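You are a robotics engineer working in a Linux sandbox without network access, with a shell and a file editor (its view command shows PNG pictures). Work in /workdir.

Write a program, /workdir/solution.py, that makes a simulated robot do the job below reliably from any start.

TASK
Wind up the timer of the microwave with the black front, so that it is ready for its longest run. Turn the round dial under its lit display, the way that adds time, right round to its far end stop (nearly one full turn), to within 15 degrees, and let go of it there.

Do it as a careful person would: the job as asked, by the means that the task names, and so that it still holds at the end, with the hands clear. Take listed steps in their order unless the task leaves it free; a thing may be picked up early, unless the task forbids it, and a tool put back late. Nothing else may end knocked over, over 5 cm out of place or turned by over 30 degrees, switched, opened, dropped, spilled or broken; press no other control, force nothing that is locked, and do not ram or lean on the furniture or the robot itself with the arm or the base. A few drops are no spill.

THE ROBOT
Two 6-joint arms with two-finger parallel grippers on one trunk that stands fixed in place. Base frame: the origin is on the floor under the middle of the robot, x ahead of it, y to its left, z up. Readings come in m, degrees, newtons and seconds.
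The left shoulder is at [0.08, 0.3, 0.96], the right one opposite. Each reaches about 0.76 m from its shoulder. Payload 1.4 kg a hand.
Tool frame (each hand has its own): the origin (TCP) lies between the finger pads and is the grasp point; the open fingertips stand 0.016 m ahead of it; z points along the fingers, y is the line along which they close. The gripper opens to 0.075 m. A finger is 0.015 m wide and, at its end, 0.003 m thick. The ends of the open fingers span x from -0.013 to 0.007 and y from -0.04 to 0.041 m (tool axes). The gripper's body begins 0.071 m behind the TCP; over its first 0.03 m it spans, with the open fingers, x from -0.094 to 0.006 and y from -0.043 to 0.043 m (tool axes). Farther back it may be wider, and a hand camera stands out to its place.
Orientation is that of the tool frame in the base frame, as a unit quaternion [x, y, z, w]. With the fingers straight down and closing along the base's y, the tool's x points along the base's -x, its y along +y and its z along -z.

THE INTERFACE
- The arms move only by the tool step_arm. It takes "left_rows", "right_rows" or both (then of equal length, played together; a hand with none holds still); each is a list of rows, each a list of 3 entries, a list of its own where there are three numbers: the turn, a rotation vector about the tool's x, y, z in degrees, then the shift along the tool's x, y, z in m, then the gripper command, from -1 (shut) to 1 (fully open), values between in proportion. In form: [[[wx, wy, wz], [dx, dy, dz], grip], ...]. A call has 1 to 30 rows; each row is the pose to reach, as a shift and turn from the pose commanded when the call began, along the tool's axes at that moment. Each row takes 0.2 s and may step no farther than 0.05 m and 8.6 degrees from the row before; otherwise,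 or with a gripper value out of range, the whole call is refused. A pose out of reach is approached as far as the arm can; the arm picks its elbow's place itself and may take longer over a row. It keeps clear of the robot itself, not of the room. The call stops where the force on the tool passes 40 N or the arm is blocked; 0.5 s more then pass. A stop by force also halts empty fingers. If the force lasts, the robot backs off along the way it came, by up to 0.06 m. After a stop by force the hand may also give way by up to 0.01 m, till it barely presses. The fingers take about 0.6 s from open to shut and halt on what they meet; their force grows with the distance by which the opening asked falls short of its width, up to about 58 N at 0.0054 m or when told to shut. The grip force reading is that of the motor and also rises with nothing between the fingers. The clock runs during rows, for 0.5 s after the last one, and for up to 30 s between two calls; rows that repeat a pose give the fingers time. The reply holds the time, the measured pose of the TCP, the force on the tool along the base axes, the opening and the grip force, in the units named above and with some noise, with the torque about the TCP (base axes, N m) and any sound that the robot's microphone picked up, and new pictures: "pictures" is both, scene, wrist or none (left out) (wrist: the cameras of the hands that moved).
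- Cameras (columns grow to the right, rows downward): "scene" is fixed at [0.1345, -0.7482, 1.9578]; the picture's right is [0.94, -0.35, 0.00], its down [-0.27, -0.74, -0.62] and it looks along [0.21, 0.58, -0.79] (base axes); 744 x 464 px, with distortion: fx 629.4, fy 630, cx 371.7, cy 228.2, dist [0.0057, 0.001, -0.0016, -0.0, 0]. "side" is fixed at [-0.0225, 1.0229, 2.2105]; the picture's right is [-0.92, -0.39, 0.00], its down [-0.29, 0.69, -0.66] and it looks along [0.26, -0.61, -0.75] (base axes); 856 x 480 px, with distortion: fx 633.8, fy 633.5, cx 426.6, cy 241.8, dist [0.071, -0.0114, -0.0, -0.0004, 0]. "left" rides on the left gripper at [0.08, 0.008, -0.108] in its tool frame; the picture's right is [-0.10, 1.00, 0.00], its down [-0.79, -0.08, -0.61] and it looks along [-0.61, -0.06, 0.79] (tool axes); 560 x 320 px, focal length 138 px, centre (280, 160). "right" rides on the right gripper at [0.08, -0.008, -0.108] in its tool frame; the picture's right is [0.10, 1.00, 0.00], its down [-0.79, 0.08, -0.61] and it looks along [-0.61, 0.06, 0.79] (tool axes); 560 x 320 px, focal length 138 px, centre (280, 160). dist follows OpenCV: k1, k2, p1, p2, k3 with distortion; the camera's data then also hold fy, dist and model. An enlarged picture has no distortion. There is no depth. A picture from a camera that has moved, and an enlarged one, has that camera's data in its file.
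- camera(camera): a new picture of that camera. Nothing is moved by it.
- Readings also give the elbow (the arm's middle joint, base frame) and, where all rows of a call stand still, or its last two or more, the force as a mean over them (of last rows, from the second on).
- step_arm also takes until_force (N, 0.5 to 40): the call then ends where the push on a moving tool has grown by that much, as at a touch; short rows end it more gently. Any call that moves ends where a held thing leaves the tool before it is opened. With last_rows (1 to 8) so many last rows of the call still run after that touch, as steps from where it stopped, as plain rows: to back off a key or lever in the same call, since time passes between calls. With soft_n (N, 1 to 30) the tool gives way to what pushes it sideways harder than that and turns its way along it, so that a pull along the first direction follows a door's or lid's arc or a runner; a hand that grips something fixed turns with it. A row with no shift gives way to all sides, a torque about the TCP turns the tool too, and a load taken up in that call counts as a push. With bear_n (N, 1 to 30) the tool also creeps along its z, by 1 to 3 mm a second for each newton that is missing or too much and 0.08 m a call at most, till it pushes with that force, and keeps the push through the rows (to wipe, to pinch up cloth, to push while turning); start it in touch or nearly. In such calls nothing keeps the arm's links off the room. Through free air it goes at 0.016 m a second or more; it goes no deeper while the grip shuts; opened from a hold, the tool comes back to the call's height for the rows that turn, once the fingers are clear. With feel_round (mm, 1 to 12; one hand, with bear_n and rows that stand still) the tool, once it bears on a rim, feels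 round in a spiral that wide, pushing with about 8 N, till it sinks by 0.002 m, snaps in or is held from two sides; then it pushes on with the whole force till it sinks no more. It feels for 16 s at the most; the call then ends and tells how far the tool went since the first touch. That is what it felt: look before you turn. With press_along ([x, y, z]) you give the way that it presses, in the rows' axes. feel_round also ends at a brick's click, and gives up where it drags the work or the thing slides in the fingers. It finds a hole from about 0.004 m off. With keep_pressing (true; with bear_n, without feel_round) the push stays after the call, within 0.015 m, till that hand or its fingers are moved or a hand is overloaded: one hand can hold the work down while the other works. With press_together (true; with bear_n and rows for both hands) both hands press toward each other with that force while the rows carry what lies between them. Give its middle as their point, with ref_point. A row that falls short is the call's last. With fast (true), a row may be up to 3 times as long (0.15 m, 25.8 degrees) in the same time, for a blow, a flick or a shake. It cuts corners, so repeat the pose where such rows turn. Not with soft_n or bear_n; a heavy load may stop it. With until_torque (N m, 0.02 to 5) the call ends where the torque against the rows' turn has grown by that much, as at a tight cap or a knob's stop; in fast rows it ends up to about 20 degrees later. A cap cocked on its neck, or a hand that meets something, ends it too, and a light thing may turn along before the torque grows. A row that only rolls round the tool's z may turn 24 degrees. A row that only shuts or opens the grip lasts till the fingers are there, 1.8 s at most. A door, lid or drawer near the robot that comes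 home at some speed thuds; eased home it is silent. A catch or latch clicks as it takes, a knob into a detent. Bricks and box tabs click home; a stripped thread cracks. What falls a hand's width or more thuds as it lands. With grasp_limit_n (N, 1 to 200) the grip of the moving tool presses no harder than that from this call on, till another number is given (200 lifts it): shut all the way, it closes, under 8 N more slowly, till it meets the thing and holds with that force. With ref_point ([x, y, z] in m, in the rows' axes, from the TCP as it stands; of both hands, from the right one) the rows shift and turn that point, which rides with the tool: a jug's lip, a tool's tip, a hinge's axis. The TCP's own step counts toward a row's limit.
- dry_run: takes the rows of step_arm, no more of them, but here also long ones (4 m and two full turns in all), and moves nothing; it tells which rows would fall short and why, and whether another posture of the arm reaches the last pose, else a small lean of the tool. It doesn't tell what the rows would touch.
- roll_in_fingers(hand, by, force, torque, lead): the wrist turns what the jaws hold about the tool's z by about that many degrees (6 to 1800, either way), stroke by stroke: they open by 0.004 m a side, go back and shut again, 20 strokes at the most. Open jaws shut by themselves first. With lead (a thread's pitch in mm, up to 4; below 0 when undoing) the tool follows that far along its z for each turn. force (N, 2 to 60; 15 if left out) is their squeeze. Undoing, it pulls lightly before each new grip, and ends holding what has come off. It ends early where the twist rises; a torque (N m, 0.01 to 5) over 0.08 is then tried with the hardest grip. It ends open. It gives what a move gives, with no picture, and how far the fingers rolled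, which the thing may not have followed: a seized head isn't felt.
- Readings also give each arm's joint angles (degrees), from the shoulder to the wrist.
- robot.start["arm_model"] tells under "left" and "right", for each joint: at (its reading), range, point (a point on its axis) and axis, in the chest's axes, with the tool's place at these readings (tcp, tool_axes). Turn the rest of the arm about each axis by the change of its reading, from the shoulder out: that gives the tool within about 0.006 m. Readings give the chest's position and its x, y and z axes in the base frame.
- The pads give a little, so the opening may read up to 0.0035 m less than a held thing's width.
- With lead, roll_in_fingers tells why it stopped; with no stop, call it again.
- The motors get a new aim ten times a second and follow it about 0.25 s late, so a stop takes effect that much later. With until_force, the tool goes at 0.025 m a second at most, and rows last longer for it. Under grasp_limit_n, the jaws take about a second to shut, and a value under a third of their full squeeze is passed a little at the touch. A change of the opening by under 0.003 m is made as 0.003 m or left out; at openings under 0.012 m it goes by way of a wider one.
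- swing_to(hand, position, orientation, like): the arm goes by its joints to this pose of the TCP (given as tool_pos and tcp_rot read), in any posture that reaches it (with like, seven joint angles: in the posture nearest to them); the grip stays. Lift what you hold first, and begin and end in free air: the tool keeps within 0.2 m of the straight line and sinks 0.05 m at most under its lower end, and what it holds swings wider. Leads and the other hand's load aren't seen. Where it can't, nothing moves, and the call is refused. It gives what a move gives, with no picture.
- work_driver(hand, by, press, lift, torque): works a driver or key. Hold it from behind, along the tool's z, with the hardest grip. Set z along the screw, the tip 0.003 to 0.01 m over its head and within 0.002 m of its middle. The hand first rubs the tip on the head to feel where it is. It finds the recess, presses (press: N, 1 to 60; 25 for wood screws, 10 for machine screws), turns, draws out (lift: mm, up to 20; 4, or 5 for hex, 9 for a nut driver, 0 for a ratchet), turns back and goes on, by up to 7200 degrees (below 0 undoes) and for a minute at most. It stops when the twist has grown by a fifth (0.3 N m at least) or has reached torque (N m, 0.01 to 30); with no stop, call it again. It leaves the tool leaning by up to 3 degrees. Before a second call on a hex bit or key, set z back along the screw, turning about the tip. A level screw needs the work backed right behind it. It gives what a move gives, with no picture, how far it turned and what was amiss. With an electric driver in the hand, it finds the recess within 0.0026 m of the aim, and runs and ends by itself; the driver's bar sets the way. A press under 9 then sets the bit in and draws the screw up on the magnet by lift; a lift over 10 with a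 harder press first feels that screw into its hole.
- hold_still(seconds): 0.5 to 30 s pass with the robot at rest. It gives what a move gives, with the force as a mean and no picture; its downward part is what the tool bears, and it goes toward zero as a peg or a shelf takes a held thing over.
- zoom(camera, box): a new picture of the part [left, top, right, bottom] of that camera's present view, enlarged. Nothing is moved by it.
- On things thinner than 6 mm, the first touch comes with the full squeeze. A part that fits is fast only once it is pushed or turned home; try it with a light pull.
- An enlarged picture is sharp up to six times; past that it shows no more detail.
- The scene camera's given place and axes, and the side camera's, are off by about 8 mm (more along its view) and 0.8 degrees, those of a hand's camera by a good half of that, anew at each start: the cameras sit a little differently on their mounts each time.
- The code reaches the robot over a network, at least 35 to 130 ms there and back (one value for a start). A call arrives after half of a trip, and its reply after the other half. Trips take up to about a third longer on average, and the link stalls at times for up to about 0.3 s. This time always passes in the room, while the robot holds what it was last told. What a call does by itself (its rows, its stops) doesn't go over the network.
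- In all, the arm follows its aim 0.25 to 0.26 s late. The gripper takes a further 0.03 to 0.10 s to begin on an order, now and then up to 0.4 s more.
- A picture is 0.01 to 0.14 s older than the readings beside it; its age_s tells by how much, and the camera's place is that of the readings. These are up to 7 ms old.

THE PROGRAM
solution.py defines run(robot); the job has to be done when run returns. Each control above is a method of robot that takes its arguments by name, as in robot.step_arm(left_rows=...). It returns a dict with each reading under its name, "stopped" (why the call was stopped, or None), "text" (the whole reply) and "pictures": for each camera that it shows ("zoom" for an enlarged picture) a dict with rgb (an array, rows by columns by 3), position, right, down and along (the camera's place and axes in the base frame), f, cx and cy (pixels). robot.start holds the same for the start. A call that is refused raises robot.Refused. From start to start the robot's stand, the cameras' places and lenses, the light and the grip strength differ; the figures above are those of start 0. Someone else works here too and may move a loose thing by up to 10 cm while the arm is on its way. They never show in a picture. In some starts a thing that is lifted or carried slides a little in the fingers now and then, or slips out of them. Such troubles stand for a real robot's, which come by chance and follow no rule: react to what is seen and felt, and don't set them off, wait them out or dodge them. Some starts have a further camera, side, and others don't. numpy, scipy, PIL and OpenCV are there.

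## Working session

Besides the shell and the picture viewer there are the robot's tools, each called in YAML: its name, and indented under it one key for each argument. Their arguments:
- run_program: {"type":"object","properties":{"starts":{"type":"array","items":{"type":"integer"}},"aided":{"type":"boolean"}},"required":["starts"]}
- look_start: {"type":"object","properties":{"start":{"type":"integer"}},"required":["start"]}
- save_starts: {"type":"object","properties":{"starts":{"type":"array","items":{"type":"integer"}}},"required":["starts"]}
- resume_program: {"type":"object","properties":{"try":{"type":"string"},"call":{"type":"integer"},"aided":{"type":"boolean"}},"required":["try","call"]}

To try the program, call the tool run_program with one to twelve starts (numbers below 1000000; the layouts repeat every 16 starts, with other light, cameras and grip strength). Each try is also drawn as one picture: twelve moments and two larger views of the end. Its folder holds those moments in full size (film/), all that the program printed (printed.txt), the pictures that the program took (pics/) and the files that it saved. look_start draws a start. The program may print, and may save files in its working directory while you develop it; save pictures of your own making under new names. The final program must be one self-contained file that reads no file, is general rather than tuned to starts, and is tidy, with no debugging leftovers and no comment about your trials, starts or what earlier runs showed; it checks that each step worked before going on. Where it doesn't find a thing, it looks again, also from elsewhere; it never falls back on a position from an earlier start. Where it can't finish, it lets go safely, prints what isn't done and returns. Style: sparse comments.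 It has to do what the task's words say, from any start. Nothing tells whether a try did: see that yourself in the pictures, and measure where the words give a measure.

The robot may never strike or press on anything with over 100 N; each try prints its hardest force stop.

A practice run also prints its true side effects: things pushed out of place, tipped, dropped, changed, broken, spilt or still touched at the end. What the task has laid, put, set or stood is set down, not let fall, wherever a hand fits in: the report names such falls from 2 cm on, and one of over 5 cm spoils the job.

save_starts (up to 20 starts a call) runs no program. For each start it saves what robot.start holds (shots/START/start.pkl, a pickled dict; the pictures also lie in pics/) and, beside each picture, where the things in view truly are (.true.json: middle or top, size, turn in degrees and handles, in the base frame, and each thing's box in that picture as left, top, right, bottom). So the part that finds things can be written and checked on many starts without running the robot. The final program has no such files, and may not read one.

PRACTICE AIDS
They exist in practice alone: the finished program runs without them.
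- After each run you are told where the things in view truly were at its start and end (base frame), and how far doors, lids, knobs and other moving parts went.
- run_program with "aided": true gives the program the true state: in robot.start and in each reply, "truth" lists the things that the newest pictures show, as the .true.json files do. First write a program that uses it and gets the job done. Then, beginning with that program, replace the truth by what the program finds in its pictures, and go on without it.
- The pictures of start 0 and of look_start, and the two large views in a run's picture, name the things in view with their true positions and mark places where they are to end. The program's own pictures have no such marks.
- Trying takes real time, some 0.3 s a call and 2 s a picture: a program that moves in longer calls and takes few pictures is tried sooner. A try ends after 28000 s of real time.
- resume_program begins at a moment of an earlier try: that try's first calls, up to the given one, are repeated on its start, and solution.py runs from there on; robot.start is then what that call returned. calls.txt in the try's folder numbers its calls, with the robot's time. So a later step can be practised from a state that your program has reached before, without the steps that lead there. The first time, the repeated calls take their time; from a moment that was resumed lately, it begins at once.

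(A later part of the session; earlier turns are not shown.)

View /workdir/s.png

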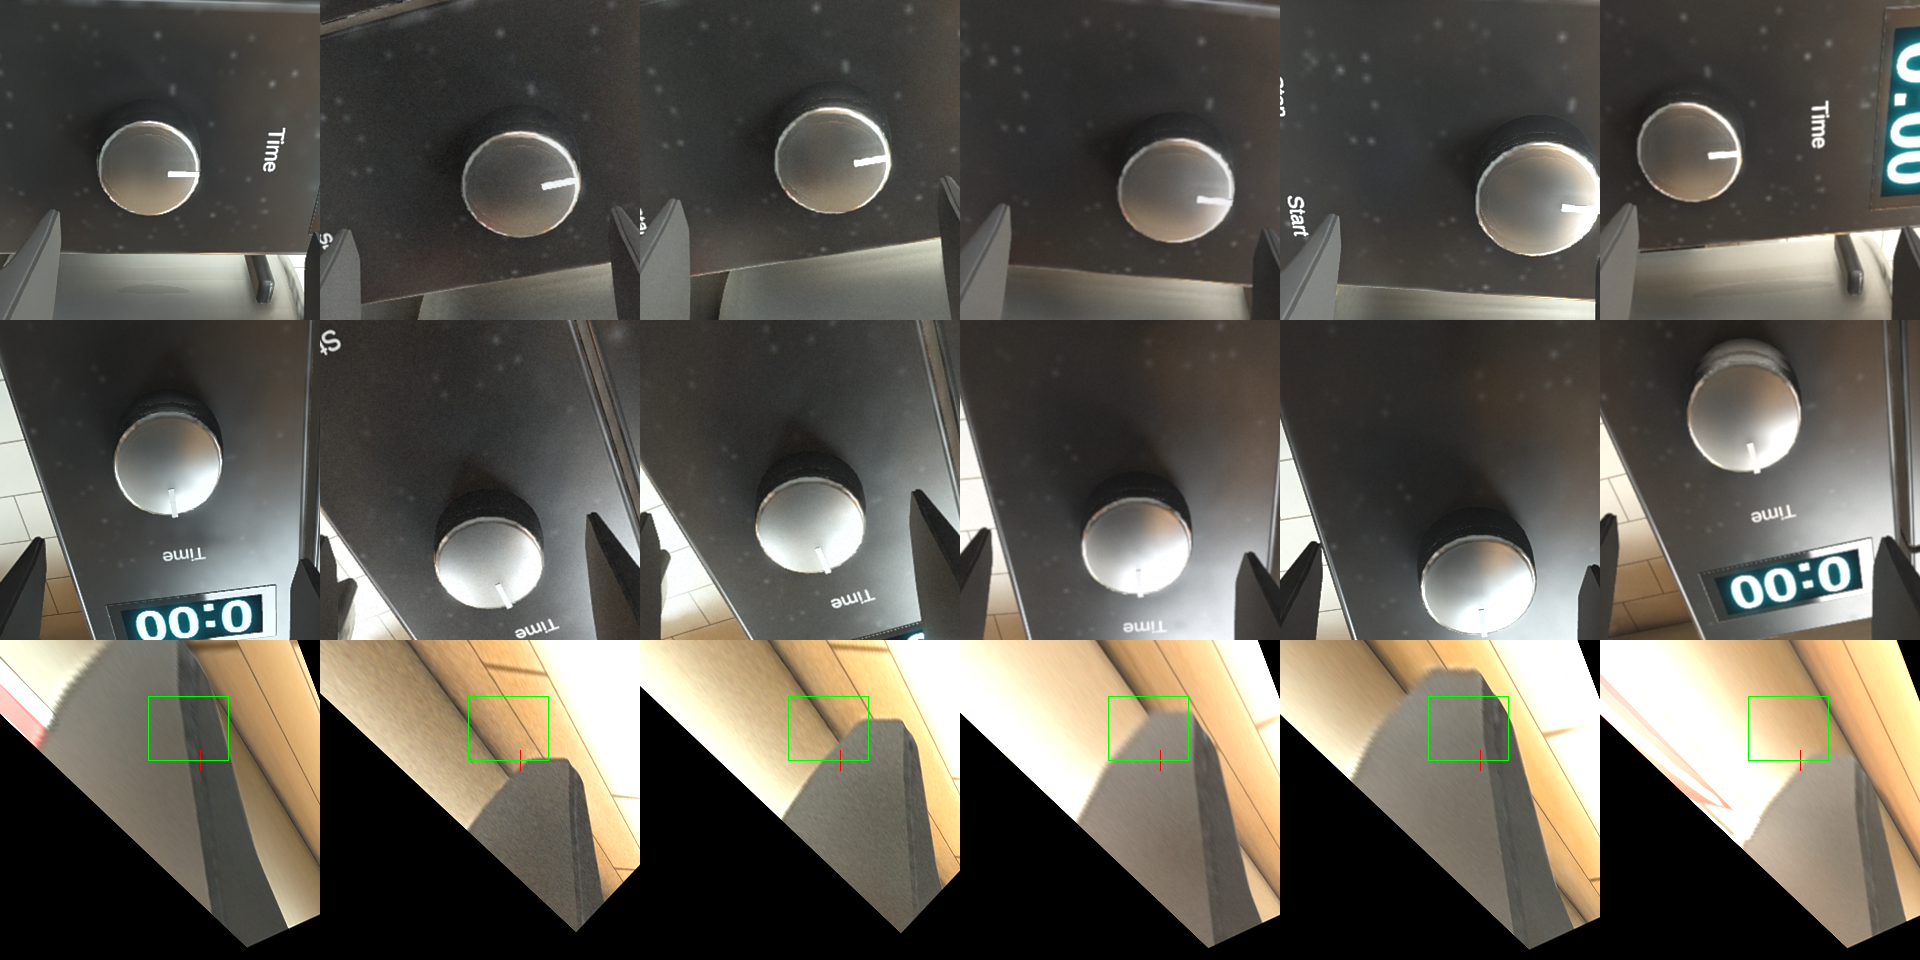

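```bash
cd /workdir; cat > vis.py <<'E'
import cv2
import numpy as np
from scipy import ndimage
from scipy.optimize import least_squares
from scipy.spatial.transform import Rotation as Rot

UP = np.array([0.0, 0.0, 1.0])
AHEAD = np.array([1.0, 0.0, 0.0])
DIAL_RADIUS = 0.021

def unit(v):
    return v / np.linalg.norm(v, axis=-1, keepdims=True)

def project(pic, points):
    d = points - pic["position"]
    xy = np.stack([d @ pic["right"], d @ pic["down"]], -1)
    return pic["f"] * xy / np.maximum(d @ pic["along"], 1e-3)[..., None] + [pic["cx"] - 0.5, pic["cy"] - 0.5]

def rays(pic, pixels):
    xy = (np.asarray(pixels, float) - [pic["cx"] - 0.5, pic["cy"] - 0.5]) / pic["f"]
    return unit(xy[..., :1] * pic["right"] + xy[..., 1:] * pic["down"] + pic["along"])

def on_plane(pic, directions, point, normal):
    reach = (point - pic["position"]) @ normal / (directions @ normal)
    return pic["position"] + directions * reach[..., None]

def panel_axes(normal):
    right = unit(np.cross(normal, UP))
    return np.array([right, np.cross(right, normal)])

def grey(pic):
    return pic["rgb"].astype(np.float32).mean(2)

def sample(pic, image, points):
    uv = project(pic, points).astype(np.float32)
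    return cv2.remap(image, uv[..., 0], uv[..., 1], cv2.INTER_LINEAR, borderMode=cv2.BORDER_REPLICATE)

def polar_grid(centre, normal, degrees, radii):
    a = np.radians(degrees)
    spokes = np.stack([np.sin(a), np.cos(a)], -1) @ panel_axes(normal)
    return centre + spokes[:, None] * np.asarray(radii)[None, :, None]

def cyan(pic):
    rgb = pic["rgb"].astype(np.float32)
    c = np.minimum(rgb[..., 1], rgb[..., 2]) - rgb[..., 0]
    return c

def glows(pic):
    c = ndimage.gaussian_filter(cyan(pic), 2.0)
    c -= ndimage.uniform_filter(c, 41)
    peaks = np.argwhere((c == ndimage.maximum_filter(c, 41)))
    peaks = sorted(peaks, key=lambda p: -c[tuple(p)])[:3]
    return [(p[::-1], c[tuple(p)]) for p in peaks]

def lit_pixels(pic):
    c = ndimage.gaussian_filter(cyan(pic), 1.5)
    c -= np.median(c)
    if c.max() < 25:
        return None
    glow = ndimage.binary_closing(c > 0.35 * c.max(), iterations=4)
    labels, n = ndimage.label(glow)
    if n == 0:
        return None
    best = 1 + np.argmax(ndimage.sum(c, labels, range(1, n + 1)))
    hull = cv2.convexHull(np.argwhere(labels == best)[:, ::-1].astype(np.int32))
    window = cv2.fillConvexPoly(np.zeros(c.shape, np.uint8), hull, 1) > 0
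    red = ndimage.gaussian_filter(grey(pic), 0.6)
    low, high = np.percentile(red[window], [20, 97])
    return np.argwhere(window & (red > low + 0.6 * (high - low)))[:, ::-1]

def rough_rim(pic, guess, normal, span):
    step = 0.0006
    t = np.arange(-span - 0.03, span + 0.03, step)
    grid = guess + np.stack(np.meshgrid(t, t), -1) @ panel_axes(normal)
    flat = np.log(sample(pic, ndimage.gaussian_filter(grey(pic), 1.0), grid) + 20)
    gy, gx = np.gradient(ndimage.gaussian_filter(flat, 1.3))
    size = np.hypot(gx, gy) + 0.03
    kx, ky = np.meshgrid(*[np.arange(-46, 47, dtype=np.float32)] * 2)
    kr = np.hypot(kx, ky) + 1e-6
    best = (-1, None)
    for scale in np.arange(0.8, 1.25, 0.03):
        ring = np.exp(-0.5 * ((kr - scale * DIAL_RADIUS / step) / 1.2) ** 2)
        ring = ring / ring.sum() / kr
        score = -cv2.filter2D(gx / size, -1, ring * kx) - cv2.filter2D(gy / size, -1, ring * ky)
        if score.max() > best[0]:
            point = grid[np.unravel_index(score.argmax(), score.shape)]
            best = score.max(), pic["position"] + (point - pic["position"]) / scale
    return best

def fit_rim(pic, centre, normal, free=False):
    image = ndimage.gaussian_filter(grey(pic), 0.7)
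    for band in (0.003, 0.0015):
        radii = DIAL_RADIUS + np.arange(-band, band, 0.0001)
        grid = polar_grid(centre, normal, np.arange(0, 360, 2), radii)
        fall = -ndimage.gaussian_filter(np.sqrt(sample(pic, image, grid)), (1, 2), order=(0, 1), mode=("wrap", "nearest"))
        peaks = (fall == ndimage.maximum_filter1d(fall, 5, 1)) & (fall >= 0.5 * fall.max(1, keepdims=True))
        outer = (peaks * np.arange(len(radii))).argmax(1)
        rows = np.flatnonzero(fall.max(1) > 0.04)
        edge = unit(grid[rows, outer[rows]] - pic["position"])
        axes = panel_axes(normal)
        def miss(x):
            n = unit(normal + x[3:] @ axes) if free else normal
            return np.linalg.norm(on_plane(pic, edge, x[:3], n) - x[:3], axis=1) - DIAL_RADIUS
        fit = least_squares(lambda x: 1000*miss(x), np.r_[centre, 0, 0] if free else centre, loss="cauchy", f_scale=0.3, x_scale='jac')
        centre = fit.x[:3]
        if free: normal = unit(normal + fit.x[3:] @ axes)
    return centre, normal, (abs(fit.fun) < 0.5).sum() / 180, edge
E
cat > t2.py <<'E'
from vis import *
import pickle,glob,json
np.set_printoptions(precision=4,suppress=True,linewidth=200)
for s in range(20):
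    d=pickle.load(open(f'shots/{s}/start.pkl','rb'))
    dial=np.array([x for x in json.load(open(f'shots/{s}/pics/000_scene.true.json'))['things'] if 'time dial' in x['name']][0]['pivot'])
    print(s,[[(int(np.linalg.norm(p-project(d['pictures'][c],dial+[0,0,.09]))),int(v)) for p,v in glows(d['pictures'][c])[:2]] for c in ('scene','side')])
ims=[]
for f in sorted(glob.glob('runs/003*/log.pkl')):
    L=pickle.load(open(f,'rb'));piv=L['dial']+[.011,0,0]
    for k in ('scene','side','far'):
        if k not in L: continue
        c=L[k][0];px=lit_pixels(c)
        P=on_plane(c,rays(c,px),piv,AHEAD)-piv
        w,v=np.linalg.eigh(np.cov(P[:,1:].T))
        sc,ce=rough_rim(c,piv+P.mean(0)-[.022,0,.09],AHEAD,.02)
        ce,n,q,edge=fit_rim(c,ce,AHEAD)
        print(f[5:16],k,P.mean(0),np.sqrt(w),round(np.degrees(np.arctan(v[1,1]/v[0,1])),1),'rim',round(sc,2),ce-piv,round(q,2), on_plane(c,unit(ce-c['position']),piv-[.022,0,0],AHEAD)-piv-P.mean(0))
        im=c['rgb'].copy();im[px[:,1],px[:,0]]=[255,0,0]
        for u in project(c,c['position']+edge): cv2.circle(im,tuple(np.round(u).astype(int)),0,(0,255,0))
        ims.append(cv2.resize(im,(490,280)))
while len(ims)%4: ims.append(ims[0]*0)
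cv2.imwrite('s.png',np.vstack([np.hstack(ims[i:i+4]) for i in range(0,len(ims),4)])[...,::-1])
E
python3 t2.py
```

```text
0 [[(173, 49), (2, 47)], [(9, 52), (134, 49)]]
1 [[(274, 33), (300, 32)], [(104, 55), (8, 48)]]
2 [[(10, 57), (165, 48)], [(0, 54), (167, 53)]]
3 [[(5, 52), (165, 41)], [(142, 34), (220, 31)]]
4 [[(5, 43), (236, 25)], [(258, 48), (5, 47)]]
5 [[(192, 72), (180, 45)], [(6, 54), (172, 53)]]
6 [[(231, 59), (349, 53)], [(167, 60), (5, 52)]]
7 [[(9, 54), (225, 37)], [(298, 47), (182, 46)]]
8 [[(5, 50), (336, 40)], [(321, 52), (131, 47)]]
9 [[(285, 39), (310, 38)], [(9, 54), (409, 52)]]
10 [[(154, 53), (113, 50)], [(171, 60), (3, 43)]]
11 [[(12, 59), (447, 44)], [(280, 56), (379, 50)]]
12 [[(197, 54), (167, 45)], [(347, 59), (103, 55)]]
13 [[(10, 58), (175, 43)], [(5, 45), (176, 36)]]
14 [[(236, 41), (164, 37)], [(9, 54), (407, 28)]]
15 [[(7, 58), (154, 34)], [(376, 56), (289, 54)]]
16 [[(3, 52), (299, 44)], [(2, 53), (205, 33)]]
17 [[(163, 56), (16, 54)], [(7, 48), (129, 41)]]
18 [[(178, 55), (11, 40)], [(5, 56), (324, 49)]]
19 [[(2, 53), (180, 36)], [(110, 54), (9, 49)]]
003_start0/ scene [-0.      0.0179  0.0816] [0.0063 0.0184] 0.2 rim 0.55 [-0.0205  0.0207 -0.0137] 0.45 [-0.022   0.0004 -0.0924]
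003_start0/ side [ 0.     -0.0281  0.0721] [0.0062 0.0187] 0.5 rim 0.49 [-0.0173 -0.0325 -0.0278] 0.39 [-0.022   0.0036 -0.091 ]
003_start0/ far [ 0.     -0.0005  0.0816] [0.0057 0.0172] 0.5 rim 0.8 [ 0.0043 -0.0087 -0.0071] 0.86 [-0.022   0.0004 -0.0877]
003_start14 scene [0.     0.0039 0.116 ] [0.0061 0.018 ] -1.2 rim 0.68 [ 0.0173 -0.0318 -0.0063] 0.88 [-0.022   0.0016 -0.0905]
003_start14 side [ 0.     -0.0132  0.0918] [0.0061 0.0178] -0.3 rim 0.62 [ 0.0159  0.026  -0.031 ] 0.79 [-0.022  -0.0012 -0.0906]
003_start14 far [0.     0.0022 0.1158] [0.0067 0.02  ] -5.1 rim 0.79 [-0.0268 -0.0042  0.0144] 0.94 [-0.022  -0.0081 -0.1015]
003_start3/ scene [ 0.     -0.0019  0.099 ] [0.0059 0.018 ] -0.9 rim 0.57 [ 0.0196  0.0467 -0.0384] 0.66 [-0.022  -0.0035 -0.0875]
003_start3/ side [ 0.     -0.0056  0.0914] [0.0061 0.0182] 0.1 rim 0.66 [ 0.0151 -0.0318 -0.0359] 0.89 [-0.022   0.0024 -0.0905]
003_start3/ far [0.     0.0105 0.1106] [0.0064 0.0191] -1.6 rim 0.8 [-0.0181  0.0049  0.0124] 0.91 [-0.022  -0.0044 -0.0981]
003_start4/ scene [-0.      0.0319  0.083 ] [0.0061 0.0182] -0.2 rim 0.74 [ 0.0337  0.0811 -0.0598] 0.93 [-0.022   0.0002 -0.0918]
003_start4/ side [-0.     -0.0024  0.0942] [0.0061 0.0182] -0.3 rim 0.77 [ 0.0387 -0.05   -0.051 ] 1.0 [-0.022   0.0024 -0.0914]
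003_start4/ far [ 0.     -0.0135  0.1199] [0.0066 0.0194] 4.2 rim 0.8 [-0.0225 -0.0058  0.0204] 0.88 [-0.022   0.0075 -0.0995]
003_start6/ scene [ 0.     -0.0124  0.0886] [0.0061 0.0183] 0.6 rim 0.61 [-0.0081 -0.0263 -0.0274] 0.42 [-0.022   0.0036 -0.0886]
003_start6/ side [-0.      0.003   0.0858] [0.0061 0.0181] -0.5 rim 0.62 [ 0.0125  0.0329 -0.0505] 0.72 [-0.022  -0.0009 -0.0905]
003_start6/ far [ 0.     -0.0134  0.1465] [0.0072 0.021 ] -0.1 rim 0.8 [-0.0353 -0.005   0.0367] 0.77 [-0.022   0.0035 -0.1079]
003_start9/ scene [0.     0.0063 0.0869] [0.0061 0.0181] -0.9 rim 0.56 [ 0.0162  0.0261 -0.0287] 0.66 [-0.022  -0.0007 -0.0924]
003_start9/ side [ 0.     -0.0126  0.0921] [0.0061 0.0183] -0.4 rim 0.65 [ 0.0143 -0.047  -0.0251] 0.82 [-0.022   0.0024 -0.0915]
003_start9/ far [0.     0.0085 0.0558] [0.0056 0.0173] -4.7 rim 0.79 [-0.0002 -0.0057 -0.0331] 0.9 [-0.022  -0.0073 -0.086 ]
```

View /workdir/s.png

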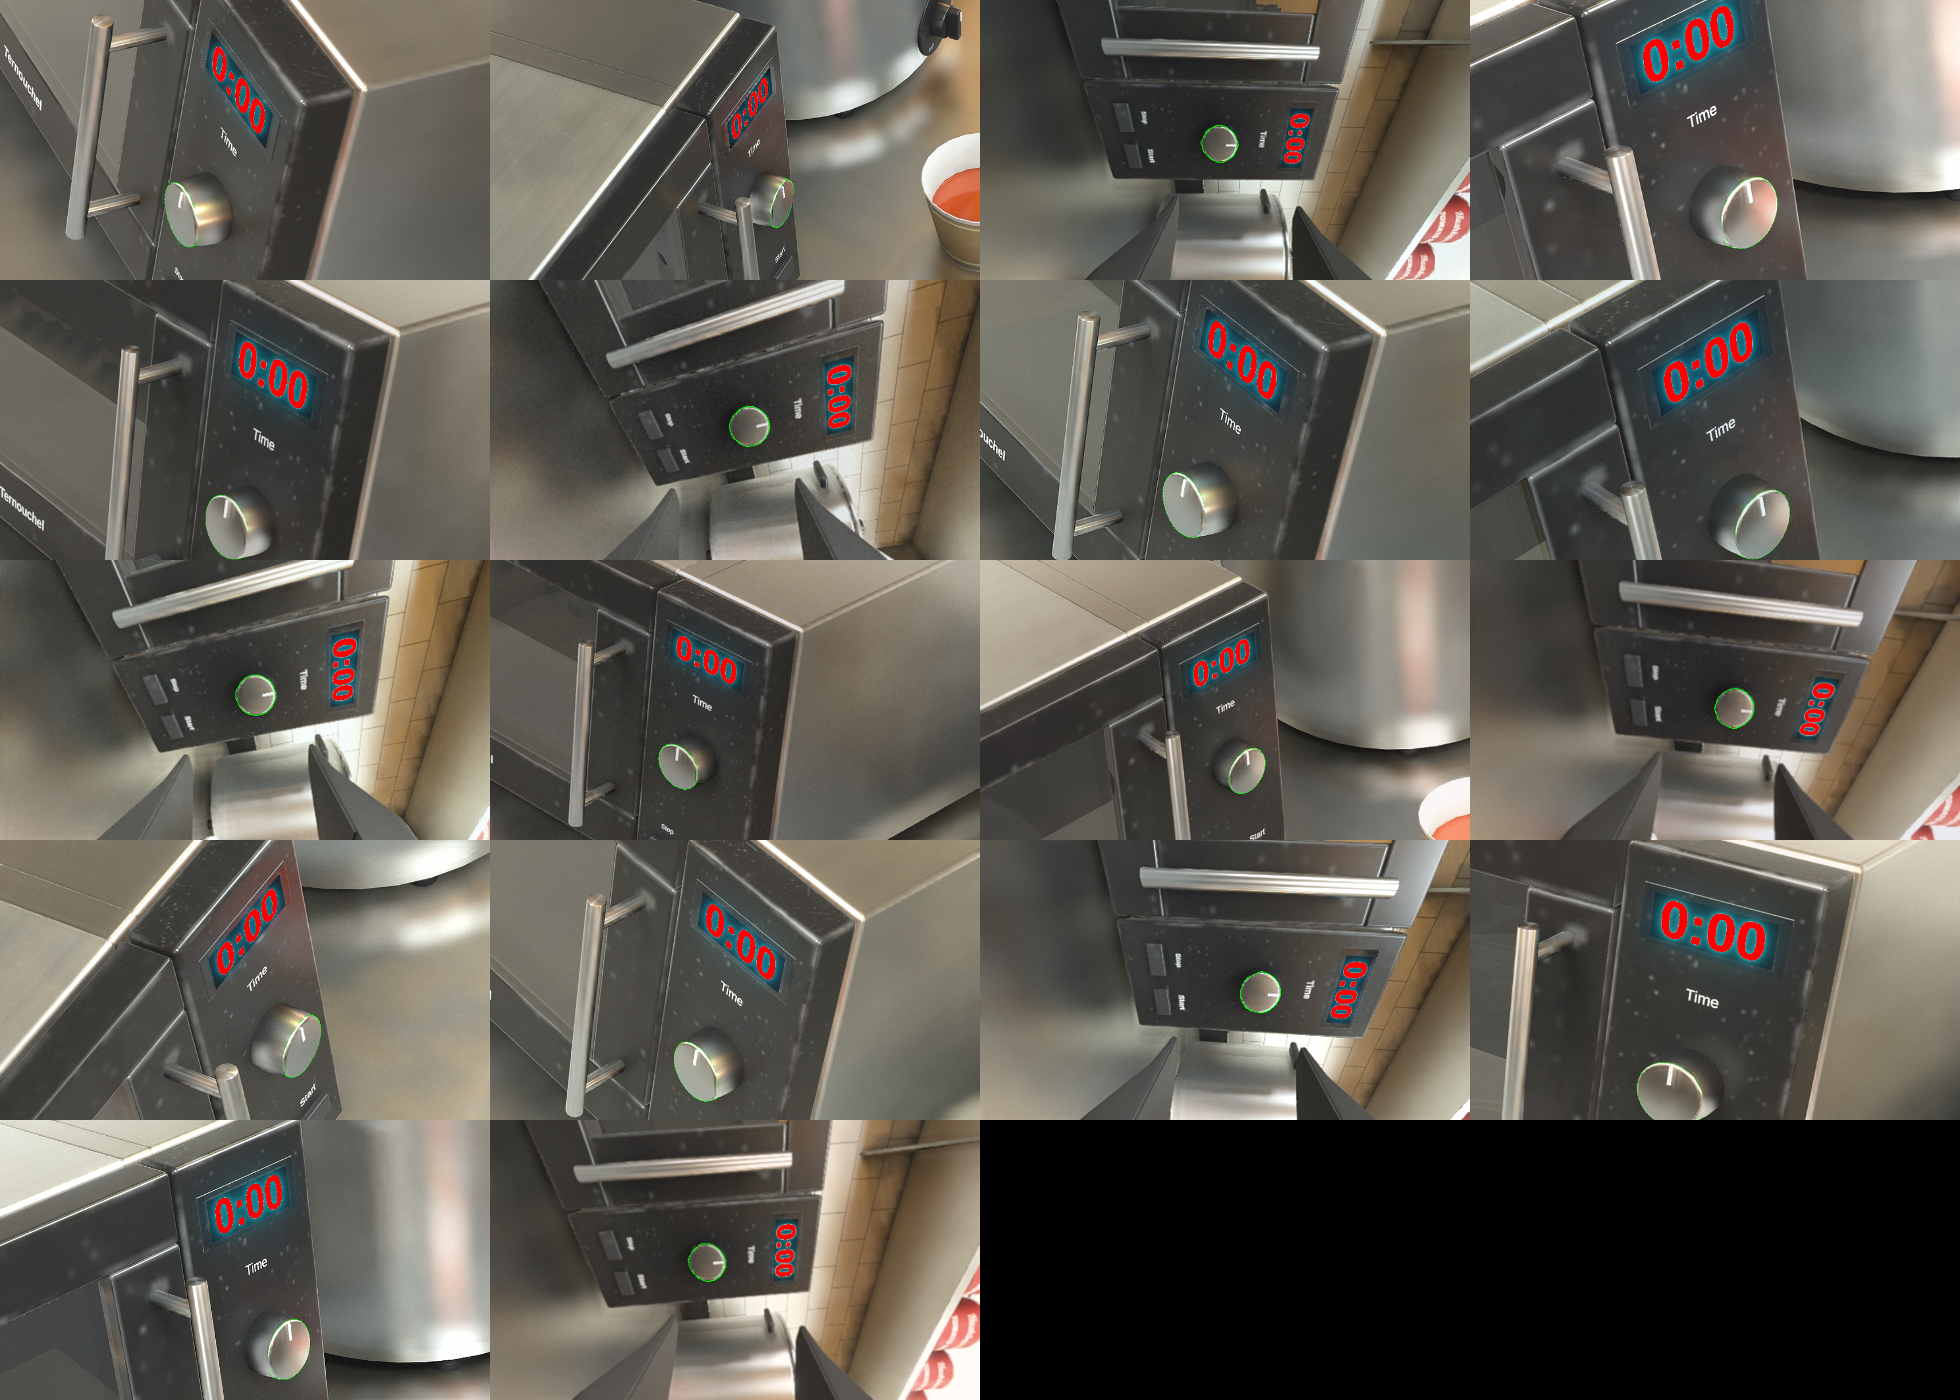

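```bash
cd /workdir; sed -i 's/^DIAL_RADIUS = .*/DIAL_RADIUS = 0.0203/' vis.py; python3 - <<'E'
s=open('vis.py').read()
s=s.replace("""    c = np.minimum(rgb[..., 1], rgb[..., 2]) - rgb[..., 0]
    return c
""","""    c = np.minimum(rgb[..., 1], rgb[..., 2]) - 1.15 * rgb[..., 0]
    return np.maximum(c, 0)
""").replace("    c -= ndimage.uniform_filter(c, 41)\n","").replace("    c -= np.median(c)\n","")
open('vis.py','w').write(s)
E
cat > t3.py <<'E'
from vis import *
import pickle,glob,json
np.set_printoptions(precision=4,suppress=True,linewidth=200)
for s in range(20):
    d=pickle.load(open(f'shots/{s}/start.pkl','rb'))
    dial=np.array([x for x in json.load(open(f'shots/{s}/pics/000_scene.true.json'))['things'] if 'time dial' in x['name']][0]['pivot'])
    print(s,[[(int(np.linalg.norm(p-project(d['pictures'][c],dial+[0,0,.09]))),int(v)) for p,v in glows(d['pictures'][c])[:2]] for c in ('scene','side')],end='; ')
print()
obs=[]
for f in sorted(glob.glob('runs/003*/log.pkl')):
    L=pickle.load(open(f,'rb'));piv=L['dial']+[.011,0,0]
    print(f,[int(v) for p,v in glows(L['far_full'][0])])
    c=L['far'][0];px=lit_pixels(c)
    P=on_plane(c,rays(c,px),piv,AHEAD);k=.0182/np.sqrt(np.linalg.eigvalsh(np.cov(P.T))[-1])
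    disp=c['position']+(P.mean(0)-c['position'])*k
    ce=disp-[.022,0,.091]
    for key in ('far','near95','near15'):
        c=L[key][0]
        sc,ce=rough_rim(c,ce,AHEAD,.025)
        ce,n,q,edge=fit_rim(c,ce,AHEAD)
        ce2,n2,q2,edge=fit_rim(c,ce,AHEAD,True)
        print('  ',key,round(sc,2),(ce-piv)*1000,round(q,2),'free',(ce2-piv)*1000,np.degrees(n2[1:]),round(q2,2))
        if key=='far':
            g=grey(c);th=g-ndimage.median_filter(g,15)
            m=ndimage.binary_dilation(th>40,iterations=2);lab,nn=ndimage.label(m)
            cs=np.array(ndimage.center_of_mass(np.clip(th-15,0,None),lab,range(1,nn+1)))[:,::-1];ar=ndimage.sum(m,lab,range(1,nn+1));cs=cs[ar>80]
            base=ce+[.022,0,0];up=unit(disp-base);rt=np.cross(AHEAD,up);up=unit(up*[0,1,1]);rt=np.cross(AHEAD,up)
            F=[]
            for a,b in ((0,.048),(-.022,-.088),(.022,-.088)):
                u=project(c,base+a*rt+b*up);i=np.linalg.norm(cs-u,axis=1).argmin();F.append(cs[i])
            obs.append((c,rays(c,px),rays(c,np.array(F)),edge,base,piv))
def res(x):
    r=[];M=x[:7]
    for i,(c,lit,F,edge,base,piv) in enumerate(obs):
        t=base+x[7+6*i:10+6*i];R=Rot.from_rotvec(x[10+6*i:13+6*i]).as_matrix();n=R[:,0]
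        P=(on_plane(c,lit,t,n)-t)@R
        r+=[P[:,1].mean()-M[6],P[:,2].mean()-.091,3*(P[:,1].std()-.0182),np.polyfit(P[:,1],P[:,2],1)[0]*.03]
        Q=(on_plane(c,F,t,n)-t)@R
        r+=list((Q[:,1:]-[[M[5],M[1]],[M[3],M[2]],[M[3]-.044,M[4]]]).ravel())
        f=t-.022*n
        r+=list((np.linalg.norm(on_plane(c,edge,f,n)-f,axis=1)-M[0])*.15)
    return np.array(r)*1000
s=least_squares(res,np.r_[.0203,.048,-.088,.022,-.088,0,0,np.zeros(6*len(obs))])
print(s.x[:7],s.cost)
for i,o in enumerate(obs):
    n=Rot.from_rotvec(s.x[10+6*i:13+6*i]).as_matrix()[:,0]
    print((o[4]+s.x[7+6*i:10+6*i]-.022*n-o[5])*1000,np.degrees(n[1:]),np.degrees(s.x[10+6*i]))
E
python3 t3.py
```

```text
0 [[(3, 33), (498, 0)], [(9, 36), (296, 4)]]; 1 [[(6, 26), (290, 0)], [(7, 31), (430, 0)]]; 2 [[(10, 52), (426, 5)], [(0, 45), (305, 0)]]; 3 [[(5, 44), (453, 0)], [(2, 25), (40, 1)]]; 4 [[(5, 30), (480, 0)], [(5, 30), (384, 0)]]; 5 [[(9, 22), (533, 0)], [(6, 41), (350, 0)]]; 6 [[(13, 32), (291, 0)], [(3, 38), (457, 0)]]; 7 [[(9, 44), (478, 0)], [(12, 22), (322, 0)]]; 8 [[(5, 40), (297, 0)], [(6, 19), (532, 0)]]; 9 [[(8, 19), (509, 0)], [(9, 43), (390, 6)]]; 10 [[(10, 34), (282, 0)], [(7, 39), (187, 0)]]; 11 [[(11, 49), (474, 0)], [(7, 37), (514, 0)]]; 12 [[(2, 25), (536, 0)], [(3, 30), (484, 1)]]; 13 [[(10, 49), (289, 0)], [(6, 36), (552, 0)]]; 14 [[(12, 30), (286, 0)], [(8, 46), (545, 0)]]; 15 [[(7, 48), (487, 0)], [(6, 26), (501, 0)]]; 16 [[(3, 43), (396, 8)], [(4, 42), (546, 0)]]; 17 [[(16, 43), (509, 0)], [(7, 38), (346, 0)]]; 18 [[(9, 27), (495, 0)], [(5, 51), (434, 15)]]; 19 [[(2, 47), (255, 0)], [(9, 37), (445, 0)]]; 
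runs/003_start0/log.pkl [56, 1, 0]
   far 0.8 [-4.7637 -5.6968 -6.7484] 0.87 free [-3.2157 -6.165  -6.7682] [-1.707   1.3886] 0.9
   near95 0.82 [-2.3275 -7.9835 -5.0617] 0.98 free [-1.7299 -8.2496 -5.0492] [-0.6829 -0.5501] 0.98
   near15 0.8 [-2.7704  2.5182 -2.4303] 0.98 free [-2.76    2.5365 -2.4153] [-0.6657 -0.0889] 0.97
runs/003_start14/log.pkl [53, 53, 1]
   far 0.79 [-34.9412  -1.4604  14.5572] 0.94 free [-35.2707  -1.307   14.4377] [-0.1462  3.357 ] 0.91
   near95 0.8 [-33.7536  -1.4497  13.2841] 0.99 free [-33.2514  -1.6387  13.0772] [-1.1197  3.0423] 1.0
   near15 0.78 [-34.5391  -5.4566  21.8365] 0.73 free [-30.4587  -6.3953  24.6402] [-1.3214  4.9505] 0.96
runs/003_start3/log.pkl [50, 48, 2]
   far 0.81 [-26.3673   7.3332  12.6629] 0.92 free [-27.977    7.7583  12.6106] [1.8256 2.4469] 0.97
   near95 0.81 [-25.046    3.4566  11.7347] 1.0 free [-25.511   3.664  11.64 ] [0.419 2.293] 1.0
   near15 0.79 [-24.6562  -1.4927  11.8018] 0.94 free [-22.3301  -1.9291  13.047 ] [0.3671 2.9884] 0.97
runs/003_start4/log.pkl [37, 0, 0]
   far 0.35 [151.1188 -84.1104  40.4914] 0.28 free [ 78.8336 -56.7181  34.8574] [ 21.6238 -13.3818] 0.4
   near95 0.37 [ 213.0102 -157.4419   72.0764] 0.25 free [-180.5391   71.9021  -17.8049] [ 44.6973 -15.5256] 0.26
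   near15 0.32 [ 319.7519 -180.4225   77.5849] 0.3 free [ 266.2149 -160.2845   63.5766] [16.2407 10.9536] 0.34
runs/003_start6/log.pkl [46, 0, 0]
   far 0.81 [-43.113   -2.179   35.5927] 0.82 free [-39.3035  -3.5167  35.8627] [-3.7393  5.5956] 0.92
   near95 0.78 [-42.7988   0.2272  31.1971] 0.77 free [-40.9175  -0.5131  31.1761] [-2.2353  5.1812] 1.0
   near15 0.63 [-43.1706   7.4056  26.5077] 0.67 free [-37.7641   7.3508  30.191 ] [-1.8514  5.2325] 0.97
runs/003_start9/log.pkl [38, 34, 0]
   far 0.79 [ -8.8126  -2.8999 -31.9283] 0.92 free [ -5.819   -3.8046 -32.2513] [-3.4984 -2.848 ] 0.93
   near95 0.8 [ -3.9609  -1.2727 -27.8517] 0.93 free [ -1.0005  -2.4957 -28.2321] [-3.3247 -2.4815] 1.0
   near15 0.72 [ -4.5451  -2.8135 -21.8434] 0.81 free [ -3.6428  -2.5778 -22.1766] [-5.5803  6.6399] 0.85
[ 0.0191  0.0453 -0.073   0.022  -0.0767 -0.009  -0.011 ] 894.8798756197988
[-35.3006   4.2943  -5.0767] [10.3937 -5.8904] -1.2822678704536308
[-61.6636   7.9725  15.6369] [ 9.0767 -3.1056] -6.879427572322905
[-55.2653  15.8606  13.9175] [11.5526 -3.3691] -4.339979741991367
[-48.2384  -9.9811   4.8157] [29.6902  2.1951] -13.148560894456415
[-70.5442   7.8778  31.9708] [8.6298 0.5324] -1.718881880942865
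[-33.1861   5.06   -28.1885] [ 8.9339 -8.7952] -5.681243018576598
```

```bash
cd /workdir; python3 - <<'E'
from vis import *
import pickle,glob
ims=[]
for f in sorted(glob.glob('runs/003*/log.pkl')):
    L=pickle.load(open(f,'rb'))
    col=[]
    for k in ('far','scene'):
        c=L[k][0];px=lit_pixels(c);m=np.clip(px.mean(0).astype(int),60,[500,260])
        im=c['rgb'].copy();im[px[:,1],px[:,0]]=[255,0,0]
        cy=np.clip(cyan(c)*2,0,255).astype('u1')[...,None].repeat(3,2)
        col+=[cv2.resize(a[m[1]-60:m[1]+60,m[0]-60:m[0]+60],(200,200)) for a in (im,cy)]
    ims.append(np.vstack(col))
cv2.imwrite('s.png',np.hstack(ims)[...,::-1])
E
```

```text
(no output)
```

View /workdir/s.png

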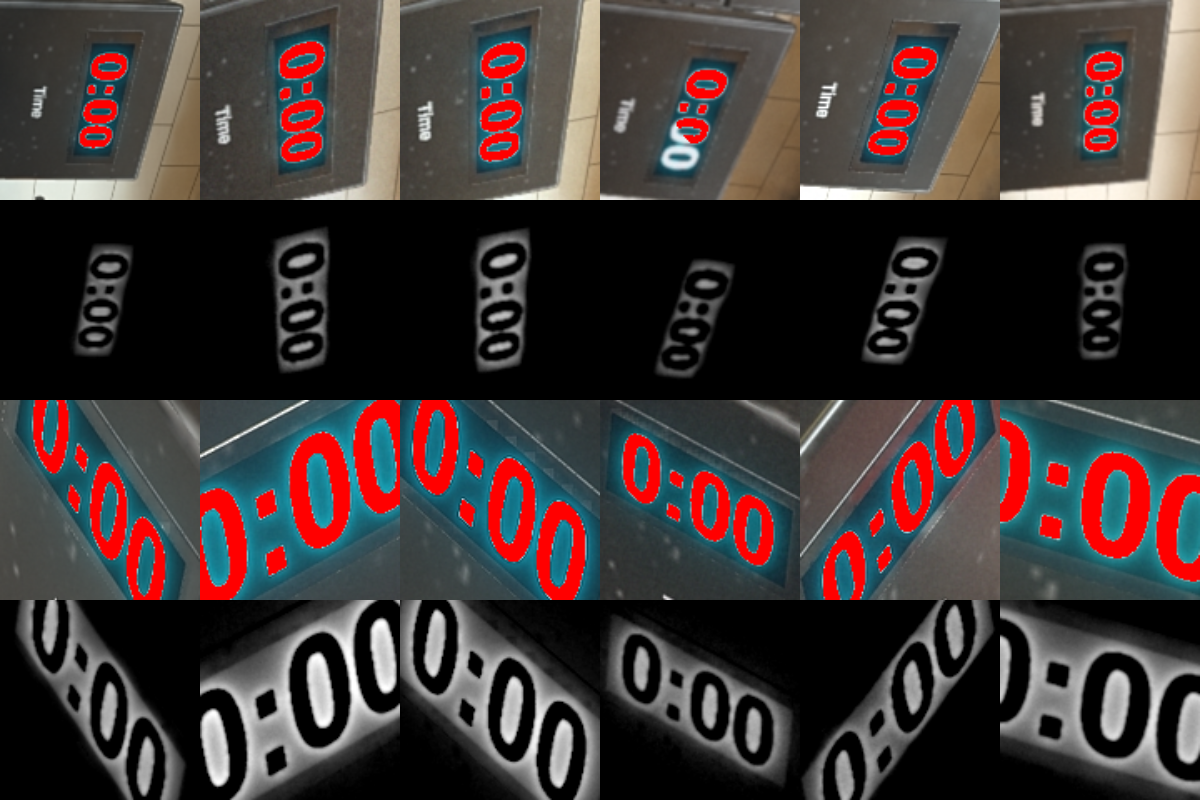

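```bash
cd /workdir; python3 - <<'E'
s=open('vis.py').read()
s=s.replace("""    glow = ndimage.binary_closing(c > 0.35 * c.max(), iterations=4)
    labels, n = ndimage.label(glow)
""","""    glow = c > 0.25 * c.max()
    labels, n = ndimage.label(ndimage.maximum_filter(glow, 21))
    labels *= glow
""")
open('vis.py','w').write(s)
E
python3 t3.py | tail -n +2
```

```text
runs/003_start0/log.pkl [56, 1, 0]
   far 0.8 [-4.7637 -5.6968 -6.7484] 0.87 free [-3.2157 -6.165  -6.7682] [-1.707   1.3886] 0.9
   near95 0.82 [-2.3275 -7.9835 -5.0617] 0.98 free [-1.7299 -8.2496 -5.0492] [-0.6829 -0.5501] 0.98
   near15 0.8 [-2.7704  2.5182 -2.4303] 0.98 free [-2.76    2.5365 -2.4153] [-0.6657 -0.0889] 0.97
runs/003_start14/log.pkl [53, 53, 1]
   far 0.79 [-34.9895  -1.4474  14.5524] 0.95 free [-35.1697  -1.3502  14.4361] [-0.3342  3.1724] 0.91
   near95 0.81 [-33.7541  -1.4478  13.2847] 0.99 free [-33.2376  -1.6447  13.0802] [-1.1366  3.0617] 1.0
   near15 0.78 [-34.4485  -5.4425  21.876 ] 0.73 free [-30.4704  -6.388   24.6344] [-1.3059  4.9446] 0.96
runs/003_start3/log.pkl [50, 48, 2]
   far 0.81 [-26.5453   7.3729  12.6511] 0.96 free [-28.0448   7.7821  12.6151] [1.9513 2.7197] 0.98
   near95 0.81 [-25.0597   3.4638  11.7327] 1.0 free [-25.501    3.6601  11.6379] [0.4206 2.2903] 1.0
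   near15 0.79 [-24.6363  -1.4894  11.8129] 0.94 free [-22.312   -1.9328  13.058 ] [0.3605 2.9978] 0.97
runs/003_start4/log.pkl [37, 0, 0]
   far 0.8 [-30.7213  -2.9108  19.8055] 0.91 free [-27.8044  -3.8134  19.9902] [-3.6594  2.9981] 0.98
   near95 0.81 [-28.9161  -3.9553  18.7132] 0.99 free [-28.2648  -4.2738  18.5995] [-0.4853  2.9456] 1.0
   near15 0.74 [-28.2413   1.9335  19.2297] 0.76 free [-24.3187   1.7281  21.568 ] [-1.0846  4.4842] 0.98
runs/003_start6/log.pkl [46, 0, 0]
   far 0.81 [-43.2713  -2.1499  35.5737] 0.79 free [-39.3079  -3.512   35.8592] [-3.8499  5.4865] 0.91
   near95 0.78 [-42.8097   0.2334  31.195 ] 0.76 free [-40.8806  -0.5356  31.1872] [-2.2832  5.1735] 1.0
   near15 0.63 [-43.1733   7.408   26.5064] 0.67 free [-37.7619   7.3515  30.1979] [-1.8348  5.2331] 0.95
runs/003_start9/log.pkl [38, 34, 0]
   far 0.79 [ -9.1467  -2.8291 -31.9176] 0.89 free [ -5.9194  -3.8035 -32.2506] [-3.5477 -3.0773] 0.91
   near95 0.8 [ -3.9338  -1.2789 -27.8504] 0.97 free [ -0.9819  -2.5074 -28.2388] [-3.3083 -2.4829] 1.0
   near15 0.72 [ -4.534   -2.8156 -21.8444] 0.81 free [ -3.6318  -2.5825 -22.1732] [-5.5155  6.6676] 0.86
[ 0.0198  0.051  -0.0844  0.0225 -0.0864 -0.0021 -0.0014] 1.621200141222028
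[-13.2097  -3.0842  -6.2749] [ 2.1321 -0.8197] -0.24354395145486749
[-43.4844   1.4079  14.7283] [1.8579 2.808 ] -5.638847435826858
[-35.9484   9.9935  12.9141] [3.9164 2.2041] -3.0025328361334873
[-37.0448  -0.6913  19.2919] [2.057  3.1591] 3.245862525235972
[-50.5035   0.4563  34.3443] [0.5006 5.1661] -0.05562022522843825
[-13.2618  -1.5201 -31.3451] [ 0.9601 -2.5907] -4.862462253811697
```

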